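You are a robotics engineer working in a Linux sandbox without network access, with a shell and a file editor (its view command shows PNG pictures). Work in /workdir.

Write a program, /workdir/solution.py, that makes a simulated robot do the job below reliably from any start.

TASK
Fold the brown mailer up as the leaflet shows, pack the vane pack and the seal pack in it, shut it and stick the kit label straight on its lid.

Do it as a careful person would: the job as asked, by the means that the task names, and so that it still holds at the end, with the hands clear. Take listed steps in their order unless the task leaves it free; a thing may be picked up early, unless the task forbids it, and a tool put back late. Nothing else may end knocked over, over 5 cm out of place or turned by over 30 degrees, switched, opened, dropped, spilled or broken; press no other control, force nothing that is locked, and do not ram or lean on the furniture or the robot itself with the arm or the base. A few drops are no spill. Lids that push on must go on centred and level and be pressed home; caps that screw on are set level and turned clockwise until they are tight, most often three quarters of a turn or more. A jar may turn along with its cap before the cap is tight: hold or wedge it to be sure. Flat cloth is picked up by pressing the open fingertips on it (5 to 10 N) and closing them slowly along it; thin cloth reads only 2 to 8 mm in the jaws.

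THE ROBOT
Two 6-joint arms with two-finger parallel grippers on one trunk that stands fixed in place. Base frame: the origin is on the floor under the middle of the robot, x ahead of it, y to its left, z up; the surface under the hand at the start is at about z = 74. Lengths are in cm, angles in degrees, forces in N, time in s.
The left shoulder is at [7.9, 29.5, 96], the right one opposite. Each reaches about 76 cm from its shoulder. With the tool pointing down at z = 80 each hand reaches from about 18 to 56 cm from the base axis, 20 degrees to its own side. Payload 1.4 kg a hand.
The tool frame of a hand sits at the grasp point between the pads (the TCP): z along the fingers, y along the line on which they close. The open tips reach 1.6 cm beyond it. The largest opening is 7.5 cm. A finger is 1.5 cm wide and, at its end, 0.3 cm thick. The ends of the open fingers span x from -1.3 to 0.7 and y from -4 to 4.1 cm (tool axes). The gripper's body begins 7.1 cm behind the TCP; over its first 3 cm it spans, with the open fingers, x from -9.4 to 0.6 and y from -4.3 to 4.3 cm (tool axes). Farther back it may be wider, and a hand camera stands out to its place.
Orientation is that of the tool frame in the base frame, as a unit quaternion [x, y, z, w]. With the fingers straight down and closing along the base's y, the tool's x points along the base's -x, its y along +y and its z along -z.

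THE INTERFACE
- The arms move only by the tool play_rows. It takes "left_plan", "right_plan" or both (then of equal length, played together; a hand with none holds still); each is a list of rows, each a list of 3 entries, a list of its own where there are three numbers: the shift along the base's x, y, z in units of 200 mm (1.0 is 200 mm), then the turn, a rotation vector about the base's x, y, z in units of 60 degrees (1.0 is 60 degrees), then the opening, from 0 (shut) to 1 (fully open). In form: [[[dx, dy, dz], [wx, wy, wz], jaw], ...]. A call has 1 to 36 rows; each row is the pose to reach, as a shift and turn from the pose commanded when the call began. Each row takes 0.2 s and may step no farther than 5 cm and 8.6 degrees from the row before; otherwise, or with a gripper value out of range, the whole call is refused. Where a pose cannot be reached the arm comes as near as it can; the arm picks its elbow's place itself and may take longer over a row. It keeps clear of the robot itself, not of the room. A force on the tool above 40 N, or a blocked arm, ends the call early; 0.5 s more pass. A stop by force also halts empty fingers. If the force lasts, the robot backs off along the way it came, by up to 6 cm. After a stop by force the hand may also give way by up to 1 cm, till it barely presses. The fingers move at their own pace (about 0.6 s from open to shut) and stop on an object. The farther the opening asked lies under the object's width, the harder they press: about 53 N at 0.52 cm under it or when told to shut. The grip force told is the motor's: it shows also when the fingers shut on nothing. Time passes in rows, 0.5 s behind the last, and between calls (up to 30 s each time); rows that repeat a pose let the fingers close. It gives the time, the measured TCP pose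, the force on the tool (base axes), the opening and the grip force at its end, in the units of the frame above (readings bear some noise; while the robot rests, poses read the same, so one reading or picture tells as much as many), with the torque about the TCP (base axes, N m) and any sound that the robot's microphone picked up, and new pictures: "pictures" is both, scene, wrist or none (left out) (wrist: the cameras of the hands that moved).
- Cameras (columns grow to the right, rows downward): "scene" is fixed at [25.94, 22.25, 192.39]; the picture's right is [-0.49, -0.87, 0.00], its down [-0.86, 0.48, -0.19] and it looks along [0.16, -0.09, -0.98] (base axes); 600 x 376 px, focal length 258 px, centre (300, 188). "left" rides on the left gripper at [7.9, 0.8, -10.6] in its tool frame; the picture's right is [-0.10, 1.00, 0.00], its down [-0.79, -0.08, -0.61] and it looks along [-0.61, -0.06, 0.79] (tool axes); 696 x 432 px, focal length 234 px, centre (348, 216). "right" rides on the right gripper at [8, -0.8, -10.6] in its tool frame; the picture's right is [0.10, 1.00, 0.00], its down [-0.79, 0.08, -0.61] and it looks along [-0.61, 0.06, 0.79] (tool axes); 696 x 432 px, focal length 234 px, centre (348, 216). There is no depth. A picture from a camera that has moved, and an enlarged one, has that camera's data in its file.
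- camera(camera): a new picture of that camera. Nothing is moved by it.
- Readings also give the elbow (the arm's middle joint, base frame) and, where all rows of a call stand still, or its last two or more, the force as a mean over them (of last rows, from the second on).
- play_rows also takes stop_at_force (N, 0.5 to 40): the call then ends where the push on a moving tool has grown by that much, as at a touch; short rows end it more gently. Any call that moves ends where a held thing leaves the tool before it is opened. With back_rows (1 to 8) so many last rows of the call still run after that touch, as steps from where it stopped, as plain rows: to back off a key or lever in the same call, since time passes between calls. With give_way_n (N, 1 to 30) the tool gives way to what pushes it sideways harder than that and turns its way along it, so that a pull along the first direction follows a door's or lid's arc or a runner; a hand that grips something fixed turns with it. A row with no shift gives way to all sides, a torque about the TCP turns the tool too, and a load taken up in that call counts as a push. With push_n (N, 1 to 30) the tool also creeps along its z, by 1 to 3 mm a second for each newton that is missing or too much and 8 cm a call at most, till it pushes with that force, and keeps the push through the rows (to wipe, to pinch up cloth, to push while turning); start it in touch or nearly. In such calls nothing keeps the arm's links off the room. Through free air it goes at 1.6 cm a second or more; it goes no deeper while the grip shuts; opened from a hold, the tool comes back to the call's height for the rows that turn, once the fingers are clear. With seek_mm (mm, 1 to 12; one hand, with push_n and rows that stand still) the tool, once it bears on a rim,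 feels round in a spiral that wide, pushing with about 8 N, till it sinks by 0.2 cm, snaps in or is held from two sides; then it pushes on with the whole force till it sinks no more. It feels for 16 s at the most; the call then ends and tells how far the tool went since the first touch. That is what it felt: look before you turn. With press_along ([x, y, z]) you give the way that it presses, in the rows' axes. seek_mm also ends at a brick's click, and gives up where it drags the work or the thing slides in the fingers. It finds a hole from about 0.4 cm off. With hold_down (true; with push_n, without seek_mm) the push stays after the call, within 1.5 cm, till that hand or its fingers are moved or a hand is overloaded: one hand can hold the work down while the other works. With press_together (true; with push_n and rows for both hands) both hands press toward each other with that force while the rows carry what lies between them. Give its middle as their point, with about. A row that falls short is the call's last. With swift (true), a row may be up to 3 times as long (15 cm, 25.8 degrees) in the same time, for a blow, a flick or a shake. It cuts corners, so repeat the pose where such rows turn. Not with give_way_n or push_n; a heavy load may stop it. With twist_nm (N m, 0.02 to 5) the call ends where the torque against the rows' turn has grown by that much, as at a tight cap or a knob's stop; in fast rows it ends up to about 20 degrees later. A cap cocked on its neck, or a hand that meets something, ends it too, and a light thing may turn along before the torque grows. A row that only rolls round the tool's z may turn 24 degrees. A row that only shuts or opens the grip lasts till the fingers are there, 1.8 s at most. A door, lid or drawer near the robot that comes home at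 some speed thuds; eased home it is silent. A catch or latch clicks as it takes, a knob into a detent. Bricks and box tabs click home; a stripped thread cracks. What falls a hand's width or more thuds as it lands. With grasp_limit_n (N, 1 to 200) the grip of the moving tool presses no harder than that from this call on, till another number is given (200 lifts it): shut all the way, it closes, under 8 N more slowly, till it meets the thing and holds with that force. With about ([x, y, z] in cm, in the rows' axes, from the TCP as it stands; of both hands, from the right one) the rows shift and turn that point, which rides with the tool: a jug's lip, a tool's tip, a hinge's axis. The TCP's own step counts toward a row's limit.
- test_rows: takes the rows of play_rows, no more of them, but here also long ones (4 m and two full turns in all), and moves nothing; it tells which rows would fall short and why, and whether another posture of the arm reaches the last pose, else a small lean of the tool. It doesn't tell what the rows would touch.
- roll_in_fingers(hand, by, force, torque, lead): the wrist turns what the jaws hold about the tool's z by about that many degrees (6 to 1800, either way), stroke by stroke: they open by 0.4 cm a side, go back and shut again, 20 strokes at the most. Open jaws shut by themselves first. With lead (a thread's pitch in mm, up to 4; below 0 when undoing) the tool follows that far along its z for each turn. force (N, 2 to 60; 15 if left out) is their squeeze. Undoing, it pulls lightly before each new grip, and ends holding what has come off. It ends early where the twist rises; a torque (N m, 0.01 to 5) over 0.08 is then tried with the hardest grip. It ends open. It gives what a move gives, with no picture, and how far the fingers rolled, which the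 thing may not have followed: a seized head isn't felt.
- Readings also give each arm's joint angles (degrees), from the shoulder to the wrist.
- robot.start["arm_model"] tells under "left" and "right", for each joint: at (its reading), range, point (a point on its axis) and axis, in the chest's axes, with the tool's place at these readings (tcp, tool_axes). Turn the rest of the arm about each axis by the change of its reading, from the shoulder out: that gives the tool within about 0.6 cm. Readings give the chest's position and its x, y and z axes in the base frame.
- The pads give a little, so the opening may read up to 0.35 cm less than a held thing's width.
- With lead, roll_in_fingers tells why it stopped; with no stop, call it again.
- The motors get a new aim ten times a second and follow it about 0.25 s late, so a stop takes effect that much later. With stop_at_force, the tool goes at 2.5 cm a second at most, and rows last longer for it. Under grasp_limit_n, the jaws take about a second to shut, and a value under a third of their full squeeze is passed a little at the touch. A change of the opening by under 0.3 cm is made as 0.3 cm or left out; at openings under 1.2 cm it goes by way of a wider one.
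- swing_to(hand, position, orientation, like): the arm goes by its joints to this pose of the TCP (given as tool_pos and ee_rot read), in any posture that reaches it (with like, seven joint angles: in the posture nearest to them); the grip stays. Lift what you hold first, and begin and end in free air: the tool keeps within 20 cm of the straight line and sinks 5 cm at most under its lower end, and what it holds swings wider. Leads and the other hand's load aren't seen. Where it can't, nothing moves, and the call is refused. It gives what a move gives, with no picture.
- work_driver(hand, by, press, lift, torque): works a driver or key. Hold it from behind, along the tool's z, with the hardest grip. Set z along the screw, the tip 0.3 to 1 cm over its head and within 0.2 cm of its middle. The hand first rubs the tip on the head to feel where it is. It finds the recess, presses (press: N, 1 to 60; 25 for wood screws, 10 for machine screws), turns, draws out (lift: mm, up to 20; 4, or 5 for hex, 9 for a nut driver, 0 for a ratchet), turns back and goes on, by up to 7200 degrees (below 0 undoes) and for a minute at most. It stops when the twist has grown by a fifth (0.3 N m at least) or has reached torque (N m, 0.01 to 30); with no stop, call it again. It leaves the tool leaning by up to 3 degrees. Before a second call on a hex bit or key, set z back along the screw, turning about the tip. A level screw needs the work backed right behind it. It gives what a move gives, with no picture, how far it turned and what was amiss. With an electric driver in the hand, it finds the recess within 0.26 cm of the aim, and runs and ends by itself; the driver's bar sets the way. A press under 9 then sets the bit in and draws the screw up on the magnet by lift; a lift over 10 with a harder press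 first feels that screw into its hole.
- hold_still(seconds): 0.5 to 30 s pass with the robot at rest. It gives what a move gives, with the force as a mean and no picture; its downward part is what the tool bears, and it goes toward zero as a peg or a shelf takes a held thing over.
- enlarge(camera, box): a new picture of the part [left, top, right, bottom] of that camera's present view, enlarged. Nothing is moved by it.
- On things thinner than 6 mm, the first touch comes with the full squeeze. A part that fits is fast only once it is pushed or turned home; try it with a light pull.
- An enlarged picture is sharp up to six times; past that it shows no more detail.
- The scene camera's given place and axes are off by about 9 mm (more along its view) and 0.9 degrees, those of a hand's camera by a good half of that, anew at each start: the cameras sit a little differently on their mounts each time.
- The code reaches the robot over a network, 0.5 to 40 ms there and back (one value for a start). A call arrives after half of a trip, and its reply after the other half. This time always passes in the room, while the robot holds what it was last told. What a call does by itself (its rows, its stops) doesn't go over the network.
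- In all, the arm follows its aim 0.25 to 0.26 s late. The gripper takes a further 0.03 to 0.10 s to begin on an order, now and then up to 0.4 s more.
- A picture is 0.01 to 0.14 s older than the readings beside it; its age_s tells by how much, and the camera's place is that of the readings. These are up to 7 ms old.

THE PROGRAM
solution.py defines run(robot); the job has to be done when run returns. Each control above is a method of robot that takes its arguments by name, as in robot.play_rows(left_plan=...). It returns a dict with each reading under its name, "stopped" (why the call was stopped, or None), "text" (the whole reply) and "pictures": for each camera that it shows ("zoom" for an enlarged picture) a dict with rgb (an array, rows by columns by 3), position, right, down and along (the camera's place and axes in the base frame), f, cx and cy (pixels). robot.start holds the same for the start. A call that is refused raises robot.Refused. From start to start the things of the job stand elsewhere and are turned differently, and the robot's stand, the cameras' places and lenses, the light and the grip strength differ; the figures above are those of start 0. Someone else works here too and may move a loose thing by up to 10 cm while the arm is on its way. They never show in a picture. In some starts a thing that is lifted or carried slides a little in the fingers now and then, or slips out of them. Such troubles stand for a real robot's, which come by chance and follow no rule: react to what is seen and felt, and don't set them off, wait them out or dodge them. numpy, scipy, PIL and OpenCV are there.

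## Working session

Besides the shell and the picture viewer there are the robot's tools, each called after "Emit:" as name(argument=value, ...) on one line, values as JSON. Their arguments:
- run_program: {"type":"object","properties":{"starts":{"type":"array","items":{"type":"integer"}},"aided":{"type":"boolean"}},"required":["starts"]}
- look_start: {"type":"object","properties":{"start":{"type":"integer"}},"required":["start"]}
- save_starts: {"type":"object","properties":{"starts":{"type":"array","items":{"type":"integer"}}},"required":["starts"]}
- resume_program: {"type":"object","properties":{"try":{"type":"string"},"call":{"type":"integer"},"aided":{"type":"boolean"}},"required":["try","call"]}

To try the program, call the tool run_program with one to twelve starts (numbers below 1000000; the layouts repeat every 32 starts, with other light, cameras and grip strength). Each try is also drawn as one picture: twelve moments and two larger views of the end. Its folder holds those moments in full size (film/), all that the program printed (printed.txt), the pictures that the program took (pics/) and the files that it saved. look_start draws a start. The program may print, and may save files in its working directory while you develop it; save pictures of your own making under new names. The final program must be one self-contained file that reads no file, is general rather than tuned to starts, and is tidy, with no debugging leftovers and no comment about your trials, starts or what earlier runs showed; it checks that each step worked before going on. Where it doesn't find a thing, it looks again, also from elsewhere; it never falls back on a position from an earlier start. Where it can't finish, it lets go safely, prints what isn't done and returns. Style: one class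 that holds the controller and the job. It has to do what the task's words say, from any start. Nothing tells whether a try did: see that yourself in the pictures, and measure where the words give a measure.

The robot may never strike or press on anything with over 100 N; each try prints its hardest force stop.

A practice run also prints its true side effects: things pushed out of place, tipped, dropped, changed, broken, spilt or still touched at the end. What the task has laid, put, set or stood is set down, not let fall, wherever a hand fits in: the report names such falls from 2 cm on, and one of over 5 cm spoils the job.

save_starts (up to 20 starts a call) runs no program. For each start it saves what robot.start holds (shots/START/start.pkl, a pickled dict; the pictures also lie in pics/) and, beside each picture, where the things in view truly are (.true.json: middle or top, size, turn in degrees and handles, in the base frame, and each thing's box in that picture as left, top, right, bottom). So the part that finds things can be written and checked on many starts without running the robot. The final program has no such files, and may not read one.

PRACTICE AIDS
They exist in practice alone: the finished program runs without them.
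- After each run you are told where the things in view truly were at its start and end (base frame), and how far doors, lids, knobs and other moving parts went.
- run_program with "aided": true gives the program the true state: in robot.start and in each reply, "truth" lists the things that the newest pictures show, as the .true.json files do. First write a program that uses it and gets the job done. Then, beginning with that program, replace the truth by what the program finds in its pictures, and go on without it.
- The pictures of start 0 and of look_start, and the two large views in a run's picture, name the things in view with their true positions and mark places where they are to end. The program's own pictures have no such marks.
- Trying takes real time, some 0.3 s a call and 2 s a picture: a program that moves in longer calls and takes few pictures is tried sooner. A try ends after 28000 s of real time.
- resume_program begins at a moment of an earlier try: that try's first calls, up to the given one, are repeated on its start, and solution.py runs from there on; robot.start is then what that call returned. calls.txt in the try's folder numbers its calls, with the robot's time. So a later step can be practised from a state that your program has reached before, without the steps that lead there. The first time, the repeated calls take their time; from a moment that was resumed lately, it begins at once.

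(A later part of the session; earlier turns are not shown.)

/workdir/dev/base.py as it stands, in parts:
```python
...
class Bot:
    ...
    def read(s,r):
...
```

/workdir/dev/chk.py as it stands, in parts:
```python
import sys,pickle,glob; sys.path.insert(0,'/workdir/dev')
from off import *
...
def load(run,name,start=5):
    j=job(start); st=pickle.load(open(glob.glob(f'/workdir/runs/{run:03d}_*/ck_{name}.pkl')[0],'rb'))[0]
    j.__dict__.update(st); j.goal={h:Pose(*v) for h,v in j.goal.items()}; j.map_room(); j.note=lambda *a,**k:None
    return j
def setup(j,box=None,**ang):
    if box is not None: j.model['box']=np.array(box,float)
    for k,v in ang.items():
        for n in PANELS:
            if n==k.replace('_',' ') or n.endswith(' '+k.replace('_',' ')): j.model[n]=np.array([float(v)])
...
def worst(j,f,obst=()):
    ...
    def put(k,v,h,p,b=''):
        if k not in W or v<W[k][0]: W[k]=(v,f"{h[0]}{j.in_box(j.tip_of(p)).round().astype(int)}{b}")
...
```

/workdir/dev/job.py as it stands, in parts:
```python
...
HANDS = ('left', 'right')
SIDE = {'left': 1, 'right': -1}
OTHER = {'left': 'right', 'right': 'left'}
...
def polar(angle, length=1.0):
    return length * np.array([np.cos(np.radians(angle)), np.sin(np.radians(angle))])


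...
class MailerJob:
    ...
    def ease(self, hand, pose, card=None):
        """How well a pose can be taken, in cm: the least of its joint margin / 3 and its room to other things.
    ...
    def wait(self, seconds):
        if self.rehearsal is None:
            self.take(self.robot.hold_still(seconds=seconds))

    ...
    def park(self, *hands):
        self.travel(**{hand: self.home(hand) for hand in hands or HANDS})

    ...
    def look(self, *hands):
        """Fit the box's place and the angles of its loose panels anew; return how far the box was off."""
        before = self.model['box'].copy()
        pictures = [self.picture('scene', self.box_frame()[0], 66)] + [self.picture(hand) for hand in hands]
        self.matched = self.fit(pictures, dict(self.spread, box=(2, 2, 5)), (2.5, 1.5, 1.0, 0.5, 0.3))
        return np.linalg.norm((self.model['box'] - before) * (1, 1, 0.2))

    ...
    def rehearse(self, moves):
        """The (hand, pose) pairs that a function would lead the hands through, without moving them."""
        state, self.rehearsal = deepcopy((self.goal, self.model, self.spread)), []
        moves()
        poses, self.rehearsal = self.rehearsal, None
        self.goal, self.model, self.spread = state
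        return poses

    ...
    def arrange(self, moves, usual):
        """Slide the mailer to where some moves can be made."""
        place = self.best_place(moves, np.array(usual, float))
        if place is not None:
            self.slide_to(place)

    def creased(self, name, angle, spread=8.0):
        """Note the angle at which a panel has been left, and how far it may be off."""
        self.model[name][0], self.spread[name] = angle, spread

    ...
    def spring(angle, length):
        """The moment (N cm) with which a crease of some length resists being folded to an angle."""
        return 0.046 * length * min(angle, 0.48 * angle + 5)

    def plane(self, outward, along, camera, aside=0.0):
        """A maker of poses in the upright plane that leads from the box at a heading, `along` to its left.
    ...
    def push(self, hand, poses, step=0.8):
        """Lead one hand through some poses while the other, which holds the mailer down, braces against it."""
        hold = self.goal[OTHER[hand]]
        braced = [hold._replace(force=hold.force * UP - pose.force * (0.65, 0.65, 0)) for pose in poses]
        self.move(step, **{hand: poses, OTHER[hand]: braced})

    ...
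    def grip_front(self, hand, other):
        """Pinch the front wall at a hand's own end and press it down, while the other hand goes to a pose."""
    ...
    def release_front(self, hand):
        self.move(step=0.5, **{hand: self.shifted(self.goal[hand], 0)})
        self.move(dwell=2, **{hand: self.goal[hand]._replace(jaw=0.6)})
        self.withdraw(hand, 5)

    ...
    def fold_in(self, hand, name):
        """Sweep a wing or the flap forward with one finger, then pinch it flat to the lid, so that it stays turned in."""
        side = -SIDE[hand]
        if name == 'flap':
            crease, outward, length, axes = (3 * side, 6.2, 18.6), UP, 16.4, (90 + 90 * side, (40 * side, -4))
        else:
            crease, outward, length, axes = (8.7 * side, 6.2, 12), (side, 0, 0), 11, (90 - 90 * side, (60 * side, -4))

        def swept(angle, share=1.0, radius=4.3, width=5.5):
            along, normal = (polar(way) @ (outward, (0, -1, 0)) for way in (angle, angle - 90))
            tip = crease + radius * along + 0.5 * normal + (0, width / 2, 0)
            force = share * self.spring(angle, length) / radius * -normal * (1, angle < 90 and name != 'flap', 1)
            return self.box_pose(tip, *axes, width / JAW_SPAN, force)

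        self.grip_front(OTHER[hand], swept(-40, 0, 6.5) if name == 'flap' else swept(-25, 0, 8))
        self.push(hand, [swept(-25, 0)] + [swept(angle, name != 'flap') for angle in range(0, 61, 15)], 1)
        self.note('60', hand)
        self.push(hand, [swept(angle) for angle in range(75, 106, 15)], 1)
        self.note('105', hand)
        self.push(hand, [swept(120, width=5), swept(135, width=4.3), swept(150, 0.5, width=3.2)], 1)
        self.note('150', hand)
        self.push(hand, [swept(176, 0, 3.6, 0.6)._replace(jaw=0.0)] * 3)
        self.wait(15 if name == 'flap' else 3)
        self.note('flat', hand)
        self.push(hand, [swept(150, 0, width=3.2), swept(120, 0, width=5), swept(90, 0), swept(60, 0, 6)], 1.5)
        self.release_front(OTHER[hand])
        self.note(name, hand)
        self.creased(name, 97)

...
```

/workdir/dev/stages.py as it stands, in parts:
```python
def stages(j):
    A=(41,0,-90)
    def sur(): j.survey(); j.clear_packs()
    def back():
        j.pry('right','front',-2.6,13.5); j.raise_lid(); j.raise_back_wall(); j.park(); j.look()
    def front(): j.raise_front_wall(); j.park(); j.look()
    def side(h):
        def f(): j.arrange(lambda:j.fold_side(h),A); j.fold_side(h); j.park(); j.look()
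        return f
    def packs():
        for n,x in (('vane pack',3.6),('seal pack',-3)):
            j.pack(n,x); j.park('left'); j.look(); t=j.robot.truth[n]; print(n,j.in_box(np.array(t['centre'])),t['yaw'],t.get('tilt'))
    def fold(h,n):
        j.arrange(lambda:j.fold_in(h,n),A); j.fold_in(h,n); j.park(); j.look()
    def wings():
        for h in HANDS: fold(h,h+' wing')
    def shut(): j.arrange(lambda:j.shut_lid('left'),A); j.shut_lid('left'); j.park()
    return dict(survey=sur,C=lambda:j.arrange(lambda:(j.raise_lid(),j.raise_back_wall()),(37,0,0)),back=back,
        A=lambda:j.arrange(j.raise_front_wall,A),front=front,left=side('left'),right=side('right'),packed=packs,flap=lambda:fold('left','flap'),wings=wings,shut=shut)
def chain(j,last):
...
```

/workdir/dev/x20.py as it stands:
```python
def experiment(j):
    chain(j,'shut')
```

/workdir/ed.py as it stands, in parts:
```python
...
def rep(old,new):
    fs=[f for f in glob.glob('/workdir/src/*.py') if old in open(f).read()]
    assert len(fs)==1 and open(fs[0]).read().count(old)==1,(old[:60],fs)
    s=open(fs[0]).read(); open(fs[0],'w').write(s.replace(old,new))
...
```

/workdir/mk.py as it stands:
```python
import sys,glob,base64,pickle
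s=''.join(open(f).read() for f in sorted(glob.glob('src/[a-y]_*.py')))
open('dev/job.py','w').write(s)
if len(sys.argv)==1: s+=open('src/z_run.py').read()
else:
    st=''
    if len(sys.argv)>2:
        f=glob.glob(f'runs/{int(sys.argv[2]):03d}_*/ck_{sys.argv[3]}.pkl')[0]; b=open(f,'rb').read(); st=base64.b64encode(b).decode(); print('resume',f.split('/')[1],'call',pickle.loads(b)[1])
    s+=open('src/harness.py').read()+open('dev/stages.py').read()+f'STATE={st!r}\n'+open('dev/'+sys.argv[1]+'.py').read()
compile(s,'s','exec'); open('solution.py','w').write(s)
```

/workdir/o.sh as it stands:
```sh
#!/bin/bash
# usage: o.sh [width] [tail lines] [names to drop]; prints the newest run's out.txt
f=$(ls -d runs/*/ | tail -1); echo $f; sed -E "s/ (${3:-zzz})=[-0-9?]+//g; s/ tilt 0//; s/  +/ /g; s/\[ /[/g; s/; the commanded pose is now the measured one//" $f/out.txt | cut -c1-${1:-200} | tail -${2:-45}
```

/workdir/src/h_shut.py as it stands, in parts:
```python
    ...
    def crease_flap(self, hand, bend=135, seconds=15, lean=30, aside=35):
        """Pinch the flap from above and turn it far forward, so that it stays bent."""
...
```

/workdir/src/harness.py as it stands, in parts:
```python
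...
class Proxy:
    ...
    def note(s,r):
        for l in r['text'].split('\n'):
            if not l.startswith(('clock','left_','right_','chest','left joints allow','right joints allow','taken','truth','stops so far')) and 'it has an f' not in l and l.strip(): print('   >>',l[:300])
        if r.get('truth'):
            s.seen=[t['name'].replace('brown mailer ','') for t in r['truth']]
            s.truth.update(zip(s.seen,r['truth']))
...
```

```bash
cd /workdir && cat > /tmp/e.py <<'E'
import sys; sys.path.insert(0,'/workdir')
from ed import *
put.file='/workdir/src/h_shut.py'
put('''    def crease_flap(self, hand, bend=135, seconds=15, lean=52, aside=40):
        """Pinch the flap from above and turn it far forward while the lid leans back, so that the flap stays bent."""
        at = self.plane(90, 3 * SIDE[hand], SIDE[hand], aside)

        def bent(angle, back, jaw=0.0, radius=3.0):
            return at((6.15, 6.65) + polar(90 - back, 11.95) + polar(90 - back + angle, radius), back - angle, jaw=jaw, face=0)

        self.grip_front(OTHER[hand], bent(20, 0, 0.8, 7.5))
        self.push(hand, [bent(20, 0, 0.8)] + [bent(20, 0)] * 5, 1.5)
        self.note('pinched', hand)
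        self.push(hand, [bent(20 + share * (bend - 20), share * lean) for share in np.linspace(0.1, 1, 10)], 1.2)
        self.wait(seconds)
        self.note('bent', hand)
        rest = 0.54 * bend
        self.push(hand, [bent(bend + share * (rest - bend), lean - share * (lean + 8)) for share in np.linspace(0.2, 1, 5)], 1.2)
        self.note('back', hand)
        self.push(hand, [bent(rest, 0)] + [bent(rest, 0, 0.5)] * 3 + [bent(rest, 0, 0.5, 8)], 2)
        self.note('let go', hand)
        self.release_front(OTHER[hand])
        self.creased('flap', rest)
''')
E
python /tmp/e.py; python mk.py x20; cat > /tmp/d.py <<'E'
import sys; sys.path.insert(0,'/workdir/dev')
from chk import *
j=load(87,'right')
for h in HANDS:
  for lean,aside in ((52,25),(52,40),(52,55),(60,40)):
    r=[]
    for x in (38,41,44,47):
      for y in (-10,-5,0,5,10):
        setup(j,(x,y,-90)); P=j.rehearse(lambda:j.crease_flap(h,135,15,lean,aside))
        r.append((round(float(min(j.ease(k,p) for k,p in P)),1),x,y))
    r=sorted(r)[::-1]; setup(j,(*r[0][1:],-90))
    print(h,lean,aside,r[:6],'\n    ',worst(j,lambda:j.crease_flap(h,135,15,lean,aside)))
E
python /tmp/d.py
```

```text
left 52 25 [(5.2, 47, -5), (4.6, 47, 0), (3.7, 44, -10), (3.3, 44, -5), (3.0, 47, 5), (3.0, 44, 0)] 
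     margin 19.3 l[-3 13 14] | room 5.2 l[-3  2 19]fa1 | table 7.2 r[ 6 -6  4]cam | gap 2.9 l[-3 13 14]fin/fin
left 52 40 [(6.1, 47, -10), (4.5, 47, -5), (3.9, 44, -10), (3.5, 44, -5), (3.0, 47, 0), (2.2, 41, -10)] 
     margin 18.6 l[-3  2 19] | room 6.1 l[-3  2 19]fa1 | table 7.2 r[ 6 -6  4]cam | gap 5.8 l[-3 11 16]fin/fin
left 52 55 [(4.6, 47, -10), (3.6, 44, -10), (3.2, 47, -5), (2.6, 41, -10), (2.1, 47, 0), (2.0, 44, -5)] 
     margin 13.9 l[-3  2 19] | room 7.2 r[ 6 -6  4]cam | table 7.2 r[ 6 -6  4]cam | gap 6.3 r[ 6 -6  4]g1/fin
left 60 40 [(6.1, 47, -10), (4.5, 47, -5), (3.9, 44, -10), (3.5, 44, -5), (3.0, 47, 0), (2.2, 41, -10)] 
     margin 18.6 l[-3  2 19] | room 6.1 l[-3  2 19]fa1 | table 7.2 r[ 6 -6  4]cam | gap 6.1 r[ 6 -6  4]g1/fin
right 52 25 [(4.8, 47, 0), (4.3, 47, -5), (4.1, 47, 5), (3.9, 47, -10), (3.3, 44, 5), (3.0, 44, 0)] 
     margin 24.6 r[ 3  2 19] | room 4.8 r[ 3  2 19]fa1 | table 7.2 l[-6 -6  4]cam | gap 4.3 l[-6 -6  4]fin/f3
right 52 40 [(6.1, 47, 10), (5.7, 47, 5), (5.2, 47, 0), (4.8, 47, -5), (4.5, 47, -10), (3.9, 44, 10)] 
     margin 24.2 r[ 3  4 26] | room 6.1 r[ 3  2 19]fa1 | table 7.2 l[-6 -6  4]cam | gap 6.0 l[-6 -6  4]fin/f3
right 52 55 [(7.6, 47, 10), (6.9, 47, 5), (5.8, 47, 0), (5.2, 47, -5), (5.2, 44, 10), (4.9, 47, -10)] 
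     margin 24.6 r[ 3  2 19] | room 7.6 r[ 3  2 19]fa1 | table 7.2 l[-6 -6  4]cam | gap 7.7 l[-6 -6  4]fin/f3
right 60 40 [(6.1, 47, 10), (5.7, 47, 5), (5.2, 47, 0), (4.8, 47, -5), (4.5, 47, -10), (3.9, 44, 10)] 
     margin 24.2 r[ 3  4 26] | room 6.1 r[ 3  2 19]fa1 | table 7.2 l[-6 -6  4]cam | gap 6.0 l[-6 -6  4]fin/f3
```

```bash
cd /workdir && cat > /tmp/e.py <<'E'
import sys; sys.path.insert(0,'/workdir')
from ed import *
rep("lean=52, aside=40","lean=52, aside=45")
rep('''        self.grip_front(OTHER[hand], swept(-40, 0, 6.5) if name == 'flap' else swept(-25, 0, 8))
        self.push(hand, [swept(-25, 0)] + [swept(angle, name != 'flap') for angle in range(0, 61, 15)], 1)
''','''        self.grip_front(OTHER[hand], swept(35, 0, 6) if name == 'flap' else swept(-25, 0, 8))
        self.push(hand, [swept(60, 0)] if name == 'flap' else [swept(-25, 0)] + [swept(angle) for angle in range(0, 61, 15)], 1)
''')
rep("force = share * self.spring(angle, length) / radius * -normal * (1, angle < 90 and name != 'flap', 1)",
    "force = share * self.spring(angle, length) / radius * -normal * (1, angle < 90 and name != 'flap', np.clip((angle - 70) / 80, 0, 1))")
s=open('/workdir/dev/stages.py').read()
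s=s.replace("flap=lambda:fold('left','flap')","creased=creased,flap=lambda:fold('left','flap')").replace("    def wings():","""    def creased(): j.arrange(lambda:j.crease_flap('right'),(43,5,-90)); j.crease_flap('right'); j.park(); j.look()
    def wings():""")
open('/workdir/dev/stages.py','w').write(s)
E
python /tmp/e.py; echo "def experiment(j):
    chain(j,'flap')" > dev/x20.py; python mk.py x20 88 packed
```

```text
resume 088_start5 call 428
```

Emit:
resume_program(try="088_start5", call=428, aided=true)

```text
start 5: the program ran to its end; ended at 851 s after 44 calls; force stops 1, the hardest at 41 N; side effects: none; picture: runs/089_start5/film.png
truly, at the start (base frame, cm): brown mailer middle [38.9, -1.4, 74.1], turned -93.0 degrees; vane pack middle [37.3, 35.7, 74.9], turned -81.0 degrees; brown mailer inside top [39.3, -1.4, 74.3], turned -93.0 degrees; seal pack middle [53.7, 22.4, 74.8], turned 74.0 degrees; kit label middle [55.7, -31.2, 81.5], turned -119.0 degrees; brown mailer right front ear middle [29.1, -13.2, 74.1], turned to -0.0 degrees (shut 90.0, open 0.0); brown mailer right outer wall middle [38.3, -14.4, 74.1], turned to 0.0 degrees (shut 90.0, open 0.0); brown mailer right wall top middle [38.2, -18.0, 74.1], turned to 0.0 degrees (shut 90.0, open 0.0); brown mailer front wall middle [29.6, -0.9, 74.1], turned to 0.0 degrees (shut 90.0, open 0.0); brown mailer right inner wall middle [38.0, -21.5, 74.1], turned to 0.0 degrees (shut 90.0, open 0.0); brown mailer right back ear middle [47.6, -14.0, 74.1], turned to 0.0 degrees (shut 90.0, open 0.0); brown mailer back wall middle [48.3, -1.8, 74.1], turned to -0.0 degrees (shut 90.0, open 0.0); brown mailer left front ear middle [30.2, 11.3, 74.1], turned to -0.0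 degrees (shut 90.0, open 0.0); brown mailer left outer wall middle [39.5, 11.7, 74.1], turned to 0.0 degrees (shut 90.0, open 0.0); brown mailer right lid wing middle [57.1, -13.3, 74.1], turned to 0.0 degrees (shut 90.0, open 0.0); brown mailer lid middle [57.5, -2.2, 74.1], turned to -0.0 degrees (shut 90.0, open 0.0)
truly, at the end (base frame, cm): brown mailer middle [45.4, 4.2, 74.1], turned -104.0 degrees; vane pack middle [43.7, -0.1, 75.2], turned 164.0 degrees; brown mailer inside top [45.8, 4.1, 74.3], turned -104.0 degrees; seal pack middle [46.1, 6.9, 75.1], turned -13.0 degrees; kit label middle [55.7, -31.2, 81.5], turned -119.0 degrees; brown mailer left wall top middle [47.6, 13.4, 80.7], turned to 85.8 degrees (shut 90.0, open 0.0); label feeder middle [58.6, -32.8, 77.7], turned -119.0 degrees; brown mailer left outer wall middle [47.7, 13.8, 77.4], turned to 89.6 degrees (shut 90.0, open 0.0); brown mailer left inner wall middle [47.5, 13.1, 77.5], turned to 93.6 degrees (shut 90.0, open 0.0); brown mailer left lid wing middle [54.1, 13.5, 86.7], turned to 0.1 degrees (shut 90.0, open 0.0); brown mailer right lid wing middle [48.9, -8.1, 86.7], turned to -0.9 degrees (shut 90.0, open 0.0); brown mailer front wall middle [39.4, 5.6, 77.4], turned to 90.1 degrees (shut 90.0, open 0.0)
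truly, parts that move: brown mailer right front ear turns from 90 (shut) to 0 (open) degrees: -0 at the start, -0 to -0 on the way, -0 at the end; brown mailer right outer wall turns from 90 (shut) to 0 (open) degrees: 0 at the start, 0 to 89.6 on the way, 89.6 at the end; brown mailer right wall top turns from 90 (shut) to 0 (open) degrees: 0 at the start, 0 to 90.8 on the way, 90.7 at the end; brown mailer front wall turns from 90 (shut) to 0 (open) degrees: 0 at the start, 0 to 90.1 on the way, 90.1 at the end; brown mailer right inner wall turns from 90 (shut) to 0 (open) degrees: 0 at the start, 0 to 88.6 on the way, 88.6 at the end; brown mailer right back ear turns from 90 (shut) to 0 (open) degrees: 0 at the start, 0 to 0 on the way, 0 at the end; brown mailer back wall turns from 90 (shut) to 0 (open) degrees: -0 at the start, -0 to 89.5 on the way, 89.4 at the end; brown mailer left front ear turns from 90 (shut) to 0 (open) degrees: -0 at the start, -0 to -0 on the way, -0 at the end
```

```bash
cd /workdir; ./o.sh 170 120 "front|back"
```

```text
runs/089_start5/
770 #434 pinched lid=-1 flap=23 rw=-1 box [44.4, 3.6] -99.0 r [3. 5.05 21.24] want [3. 5.12 21.42] F [0.99 -0.82 0.1 ] w 0.0
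789 #437 bent lid=-6 flap=23 rw=-2 box [45.4, 4.2] -104.0 tilt 3 r [2.83 13.25 18.2 ] want [3. 12.59 14.37] F [0.97 -1.92 4.3 ] w 0.0
793 #439 back flap=23 box [45.4, 4.2] -104.0 r [2.95 1.4 19.08] want [3. 1.52 18.96] F [-1.29 0.92 -4.2 ] w 0.0
795 #441 let go flap=23 box [45.4, 4.2] -104.0 r [2.88 -1.72 20.87] want [3. -1.5 20.95] F [-2.16 2.34 -2.1 ] w 3.81
806 #448 == creased flap=23? box [45.4, 4.2] -104.0
model [40.6 11.96 -88.56] {'flap': 73, 'lid': -3}
CHECKPOINT creased call 449 clock 807.4
818 #455 60 flap=23 box [45.4, 4.2] -104.0 l [-2.75 5.71 18.58] want [-3. 5.48 21.18] F [-0.96 5.53 1.1 ] w 5.46
820 #457 105 flap=23 box [45.4, 4.2] -104.0 l [-3.42 4.16 13.81] want [-3. 4.67 17.97] F [0.14 -6.31 0.3 ] w 5.46
822 #459 150 flap=23 box [45.4, 4.2] -104.0 l [-3.35 5.02 11.42] want [-3. 5.22 15.13] F [1.06 6.28 0.1 ] w 3.15
838 #462 flat flap=23 box [45.4, 4.2] -104.0 l [-2.87 6.3 12.34] want [-3. 5.75 15.04] F [-0.31 -0.49 -0.1 ] w 0.0
844 #467 flap flap=23 box [45.4, 4.2] -104.0 l [-2.95 4.09 19.32] want [-3. 4. 22.03] F [-0.3 -0.19 -2.4 ] w 5.5
850 #471 == flap flap=23? box [45.4, 4.2] -104.0
model [39.01 11.96 -91.51] {'flap': 97, 'lid': -3}
CHECKPOINT flap call 472 clock 851.3
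real 77 cpu 3
```

```bash
cd /workdir && python mk.py x20 87 right
```

```text
resume 087_start5 call 353
```

Emit:
resume_program(try="087_start5", call=353, aided=true)

```text
start 5: the program ran to its end; ended at 830 s after 100 calls; force stops 0; side effects: none; picture: runs/090_start5/film.png
truly, at the start (base frame, cm): brown mailer middle [38.9, -1.4, 74.1], turned -93.0 degrees; vane pack middle [37.3, 35.7, 74.9], turned -81.0 degrees; brown mailer inside top [39.3, -1.4, 74.3], turned -93.0 degrees; seal pack middle [53.7, 22.4, 74.8], turned 74.0 degrees; kit label middle [55.7, -31.2, 81.5], turned -119.0 degrees; brown mailer right front ear middle [29.1, -13.2, 74.1], turned to -0.0 degrees (shut 90.0, open 0.0); brown mailer right outer wall middle [38.3, -14.4, 74.1], turned to 0.0 degrees (shut 90.0, open 0.0); brown mailer right wall top middle [38.2, -18.0, 74.1], turned to 0.0 degrees (shut 90.0, open 0.0); brown mailer front wall middle [29.6, -0.9, 74.1], turned to 0.0 degrees (shut 90.0, open 0.0); brown mailer right inner wall middle [38.0, -21.5, 74.1], turned to 0.0 degrees (shut 90.0, open 0.0); brown mailer right back ear middle [47.6, -14.0, 74.1], turned to 0.0 degrees (shut 90.0, open 0.0); brown mailer back wall middle [48.3, -1.8, 74.1], turned to -0.0 degrees (shut 90.0, open 0.0); brown mailer left front ear middle [30.2, 11.3, 74.1], turned to -0.0 degrees (shut 90.0, open 0.0); brown mailer left outer wall middle [39.5, 11.7, 74.1], turned to 0.0 degrees (shut 90.0, open 0.0); brown mailer right lid wing middle [57.1, -13.3, 74.1], turned to 0.0 degrees (shut 90.0, open 0.0); brown mailer lid middle [57.5, -2.2, 74.1], turned to -0.0 degrees (shut 90.0, open 0.0)
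truly, at the end (base frame, cm): brown mailer middle [41.1, 10.9, 74.1], turned -89.0 degrees; vane pack middle [40.4, 7.3, 75.2], turned -179.0 degrees; brown mailer inside top [41.5, 10.9, 74.3], turned -89.0 degrees; seal pack middle [40.8, 13.7, 75.1], turned 2.0 degrees; kit label middle [55.7, -31.2, 81.5], turned -119.0 degrees; brown mailer left lid wing middle [47.3, 22.1, 86.7], turned to 0.1 degrees (shut 90.0, open 0.0); brown mailer left wall top middle [41.0, 20.4, 80.7], turned to 86.0 degrees (shut 90.0, open 0.0); brown mailer left outer wall middle [41.0, 20.7, 77.4], turned to 89.6 degrees (shut 90.0, open 0.0); brown mailer left inner wall middle [41.0, 20.0, 77.5], turned to 93.4 degrees (shut 90.0, open 0.0); brown mailer tuck flap middle [44.9, 11.0, 92.0], turned to 104.4 degrees (shut 90.0, open 0.0); label feeder middle [58.6, -32.8, 77.7], turned -119.0 degrees; brown mailer front wall middle [35.0, 10.8, 77.4], turned to 89.9 degrees (shut 90.0, open 0.0); brown mailer lid middle [47.5, 11.0, 86.6], turned to -3.5 degrees (shut 90.0, open 0.0); brown mailer back wall middle [47.3, 11.0, 77.4], turned to 90.8 degrees (shut 90.0, open 0.0)
truly, parts that move: brown mailer right front ear turns from 90 (shut) to 0 (open) degrees: -0 at the start, -0 to -0 on the way, -0 at the end; brown mailer right outer wall turns from 90 (shut) to 0 (open) degrees: 0 at the start, 0 to 89.6 on the way, 89.6 at the end; brown mailer right wall top turns from 90 (shut) to 0 (open) degrees: 0 at the start, 0 to 90.8 on the way, 90.3 at the end; brown mailer front wall turns from 90 (shut) to 0 (open) degrees: 0 at the start, 0 to 90.2 on the way, 89.9 at the end; brown mailer right inner wall turns from 90 (shut) to 0 (open) degrees: 0 at the start, 0 to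 89 on the way, 89 at the end; brown mailer right back ear turns from 90 (shut) to 0 (open) degrees: 0 at the start, 0 to 0 on the way, 0 at the end; brown mailer back wall turns from 90 (shut) to 0 (open) degrees: -0 at the start, -0 to 91.2 on the way, 90.8 at the end; brown mailer left front ear turns from 90 (shut) to 0 (open) degrees: -0 at the start, -0 to -0 on the way, -0 at the end
```

```bash
cd /workdir; ./o.sh 170 120 "front|back"
```

```text
runs/090_start5/
vane pack [3.59 -0.58 1.2 ] -180.0 0
seal pack [-2.9 -0.15 1.1 ] 2.0 0
735 #408 == packed lid=-2 flap=23 rw=-1? box [41.0, 10.6] -89.0
model [40.8 10.61 -89.01] {'flap': 28, 'lid': -3}
CHECKPOINT packed call 409 clock 736.1
749 #415 pinched flap=20 rw=-1 box [40.9, 10.7] -89.0 r [3.2 5.4 21.4] want [3. 5.12 21.42] F [0.02 1.4 1.9 ] w 0.2
768 #418 bent lid=-40 flap=130 rw=-1 box [41.0, 10.8] -88.0 r [3.06 12.77 15.73] want [3. 12.59 14.37] F [1.43 -3.83 2.2 ] w 0.2
772 #420 back lid=6 flap=74 rw=-1 box [41.0, 10.7] -89.0 r [3.17 1.77 19.36] want [3. 1.52 18.96] F [-2.81 5.35 -0.2 ] w 0.2
774 #422 let go lid=-4 flap=73 rw=-1 box [41.0, 10.7] -89.0 r [3.1 -1.55 20.96] want [3. -1.5 20.95] F [-3.53 4.16 -4.2 ] w 3.7
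785 #429 == creased lid=-4 flap=73 rw=-1? box [41.0, 10.7] -89.0
model [40.74 10.69 -88.47] {'flap': 73, 'lid': -1}
CHECKPOINT creased call 430 clock 786.4
798 #436 60 lid=-4 flap=74 rw=-1 box [41.1, 10.9] -89.0 l [-3.08 5.35 20.89] want [-3. 5.48 21.18] F [-0.07 4.7 2.3 ] w 5.5
800 #438 105 lid=3 flap=110 rw=-1 box [41.1, 10.9] -89.0 l [-3.16 3.78 16.85] want [-3. 4.67 17.97] F [-0.43 -4.99 1.3 ] w 5.52
801 #440 150 lid=2 flap=146 rw=-1? box [41.1, 10.9] -89.0 l [-3.28 4.55 14.4 ] want [-3. 5.22 15.13] F [-1.01 -7.98 1.8 ] w 3.08
818 #443 flat lid=4 flap=172 rw=-1 box [41.2, 10.9] -89.0 l [-3.13 5.43 14.57] want [-3. 5.75 15.04] F [-0.62 -0.88 0.6 ] w 0.75
824 #448 flap lid=-4 flap=104 rw=-1 box [41.1, 10.9] -89.0 l [-3.04 3.74 21.74] want [-3. 4. 22.03] F [0.08 -0.8 -0.4 ] w 5.54
829 #452 == flap lid=-4 flap=104 rw=-1? box [41.1, 10.9] -89.0
model [40.94 10.85 -88.65] {'flap': 96, 'lid': -1}
CHECKPOINT flap call 453 clock 830.3
real 240 cpu 6
```

```bash
cd /workdir && echo "def experiment(j):
    j.creased('flap',104,4); chain(j,'shut')" > dev/x20.py; python mk.py x20 90 flap
```

```text
resume 090_start5 call 453
```

Emit:
resume_program(try="090_start5", call=453, aided=true)

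```text
start 5: the program ran to its end; ended at 975 s after 78 calls; force stops 0; side effects: none; picture: runs/091_start5/film.png
truly, at the start (base frame, cm): brown mailer middle [38.9, -1.4, 74.1], turned -93.0 degrees; vane pack middle [37.3, 35.7, 74.9], turned -81.0 degrees; brown mailer inside top [39.3, -1.4, 74.3], turned -93.0 degrees; seal pack middle [53.7, 22.4, 74.8], turned 74.0 degrees; kit label middle [55.7, -31.2, 81.5], turned -119.0 degrees; brown mailer right front ear middle [29.1, -13.2, 74.1], turned to -0.0 degrees (shut 90.0, open 0.0); brown mailer right outer wall middle [38.3, -14.4, 74.1], turned to 0.0 degrees (shut 90.0, open 0.0); brown mailer right wall top middle [38.2, -18.0, 74.1], turned to 0.0 degrees (shut 90.0, open 0.0); brown mailer front wall middle [29.6, -0.9, 74.1], turned to 0.0 degrees (shut 90.0, open 0.0); brown mailer right inner wall middle [38.0, -21.5, 74.1], turned to 0.0 degrees (shut 90.0, open 0.0); brown mailer right back ear middle [47.6, -14.0, 74.1], turned to 0.0 degrees (shut 90.0, open 0.0); brown mailer back wall middle [48.3, -1.8, 74.1], turned to -0.0 degrees (shut 90.0, open 0.0); brown mailer left front ear middle [30.2, 11.3, 74.1], turned to -0.0 degrees (shut 90.0, open 0.0); brown mailer left outer wall middle [39.5, 11.7, 74.1], turned to 0.0 degrees (shut 90.0, open 0.0); brown mailer right lid wing middle [57.1, -13.3, 74.1], turned to 0.0 degrees (shut 90.0, open 0.0); brown mailer lid middle [57.5, -2.2, 74.1], turned to -0.0 degrees (shut 90.0, open 0.0)
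truly, at the end (base frame, cm): brown mailer middle [37.4, -5.4, 74.1], turned -86.0 degrees; vane pack middle [36.7, -8.9, 75.2], turned -176.0 degrees; brown mailer inside top [37.8, -5.4, 74.3], turned -86.0 degrees; seal pack middle [36.9, -2.5, 75.1], turned 6.0 degrees; kit label middle [55.7, -31.2, 81.5], turned -119.0 degrees; brown mailer right wall top middle [38.1, -14.9, 80.7], turned to 89.2 degrees (shut 90.0, open 0.0); brown mailer right lid wing middle [37.5, -13.7, 81.0], turned to 98.7 degrees (shut 90.0, open 0.0); brown mailer right outer wall middle [38.1, -15.2, 77.4], turned to 89.6 degrees (shut 90.0, open 0.0); brown mailer right inner wall middle [38.0, -14.5, 77.5], turned to 90.1 degrees (shut 90.0, open 0.0); label feeder middle [58.6, -32.8, 77.7], turned -119.0 degrees; brown mailer tuck flap middle [32.0, -5.8, 82.7], turned to 104.3 degrees (shut 90.0, open 0.0); brown mailer lid middle [37.9, -5.4, 83.1], turned to 64.6 degrees (shut 90.0, open 0.0); brown mailer front wall middle [31.2, -5.8, 77.4], turned to 89.4 degrees (shut 90.0, open 0.0)
truly, parts that move: brown mailer right front ear turns from 90 (shut) to 0 (open) degrees: -0 at the start, -0 to -0 on the way, -0 at the end; brown mailer right outer wall turns from 90 (shut) to 0 (open) degrees: 0 at the start, 0 to 89.6 on the way, 89.6 at the end; brown mailer right wall top turns from 90 (shut) to 0 (open) degrees: 0 at the start, 0 to 90.8 on the way, 89.2 at the end; brown mailer front wall turns from 90 (shut) to 0 (open) degrees: 0 at the start, 0 to 91.2 on the way, 89.4 at the end; brown mailer right inner wall turns from 90 (shut) to 0 (open) degrees: 0 at the start, 0 to 90.1 on the way, 90.1 at the end; brown mailer right back ear turns from 90 (shut) to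 0 (open) degrees: 0 at the start, 0 to 0 on the way, 0 at the end; brown mailer back wall turns from 90 (shut) to 0 (open) degrees: -0 at the start, -0 to 91.2 on the way, 91.2 at the end; brown mailer left front ear turns from 90 (shut) to 0 (open) degrees: -0 at the start, -0 to -0 on the way, -0 at the end
```

```bash
cd /workdir; ./o.sh 170 120 "front|back"
```

```text
runs/091_start5/
844 #459 60 lid=13 flap=104? lw=32 rw=-1 box [41.0, 11.0] -88.0 tilt 1 l [-11.47 5.39 11.59] want [-11.28 5.48 12. ] F [-3.79 4.69 -0.8 ] w 5.5
846 #461 105 lid=5 flap=104 lw=116 rw=-1? box [41.1, 10.9] -88.0 l [-7.3 4.43 11.8 ] want [-8.07 4.67 12. ] F [-2.83 2.97 -0.7 ] w 5.52
848 #463 150 lid=-1 flap=104 lw=144 rw=-1? box [41.2, 10.9] -89.0 l [-5.01 4.71 11.79] want [-5.23 5.22 12. ] F [-2.67 1.26 -0.1 ] w 3.23
852 #466 flat lid=1 flap=104 lw=172 rw=-1? box [41.2, 10.9] -89.0 l [-5.18 5.54 11.78] want [-5.14 5.75 12. ] F [-0.53 -1.29 1.1 ] w 0.77
859 #471 left wing flap=104? lw=99 rw=-1 box [41.2, 10.9] -89.0 l [-12.18 3.74 11.74] want [-12.13 4. 12. ] F [1.37 -1.43 1. ] w 5.59
place [37. -6. -96.] 2.8364865565807795
898 #488 60 lid=13 flap=104? lw=99 rw=27 box [36.9, -5.7] -96.0 tilt 1 r [11.43 5.81 12.06] want [11.28 5.48 12. ] F [4.65 3.11 -0.8 ] w 5.52
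900 #490 105 lid=6 flap=104 lw=99? rw=115 box [36.9, -5.7] -95.0 r [7.59 4.72 12.13] want [8.07 4.67 12. ] F [4.76 4.13 -2.4 ] w 5.54
901 #492 150 lid=-2 flap=104 lw=99? rw=144 box [37.0, -5.7] -95.0 r [4.97 4.9 12.18] want [5.23 5.22 12. ] F [2.27 -4.22 3.1 ] w 3.26
906 #495 flat lid=2 flap=104 lw=99? rw=172 box [36.9, -5.7] -95.0 r [5.15 5.61 12.12] want [5.14 5.75 12. ] F [2.15 -1.62 2.2 ] w 0.73
912 #500 right wing flap=104? lw=99 rw=99 box [36.9, -5.7] -95.0 r [12.07 4.14 12.1 ] want [12.13 4. 12. ] F [-0.55 -0.65 0.9 ] w 5.5
918 #504 == wings flap=104 lw=99? rw=99 box [36.9, -5.7] -95.0
model [36.78 -5.74 -95.15] {'flap': 103, 'lid': 0, 'lw': 99, 'rw': 97}
CHECKPOINT wings call 505 clock 919.1
932 #511 42 lid=28 flap=115 lw=99 rw=99 box [37.1, -5.7] -95.0 l [-2.49 0.27 14.62] want [-2.5 0.22 14.59] F [0.18 2.43 3.4 ] w 3.78
938 #516 free lid=29 flap=115 lw=99 rw=101 box [38.0, -5.6] -88.0 l [-2.59 0.58 14.55] want [-2.5 0.22 14.59] F [-0.05 1.7 3.7 ] w 3.76
941 #518 60 lid=62 flap=115 lw=99 rw=99 box [37.9, -5.6] -88.0 l [-2.39 -2.8 10.12] want [-2.5 -2.94 10.16] F [2.28 3.72 1.6 ] w 3.85
942 #520 72 lid=74 flap=110 lw=99 rw=99 box [37.9, -5.6] -88.0 l [-2.42 -3.52 8.2 ] want [-2.5 -3.71 8.19] F [2.87 3.77 2.2 ] w 4.18
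945 #522 86 lid=92 flap=103 lw=99 rw=99 box [37.4, -5.4] -86.0 l [-2.68 -5.82 6.56] want [-2.5 -5.87 7.27] F [-0.8 -0.07 5. ] w 7.0
946 #524 90 lid=92 flap=103 lw=99 rw=99 box [37.4, -5.4] -86.0 l [-2.75 -5.83 6.52] want [-2.5 -5.9 6.8] F [-1.39 -3.54 10.2 ] w 6.97
966 #526 90 lid=92 flap=103 lw=99 rw=99 box [37.4, -5.4] -86.0 l [-2.74 -5.81 6.52] want [-2.5 -5.9 6.8] F [-0.67 -3.68 10.1 ] w 6.97
968 #528 off lid=65 flap=104 lw=99 rw=99 box [37.4, -5.4] -86.0 l [-6.74 -6.27 13.47] want [-6.5 -5.9 13.73] F [-0.09 -0.11 -4.8 ] w 7.0
974 #530 == shut lid=65 flap=104 lw=99? rw=99 box [37.4, -5.4] -86.0
model [36.78 -5.74 -95.15] {'flap': 103, 'lid': 0, 'lw': 99, 'rw': 97}
CHECKPOINT shut call 531 clock 975.3
real 223 cpu 5
```

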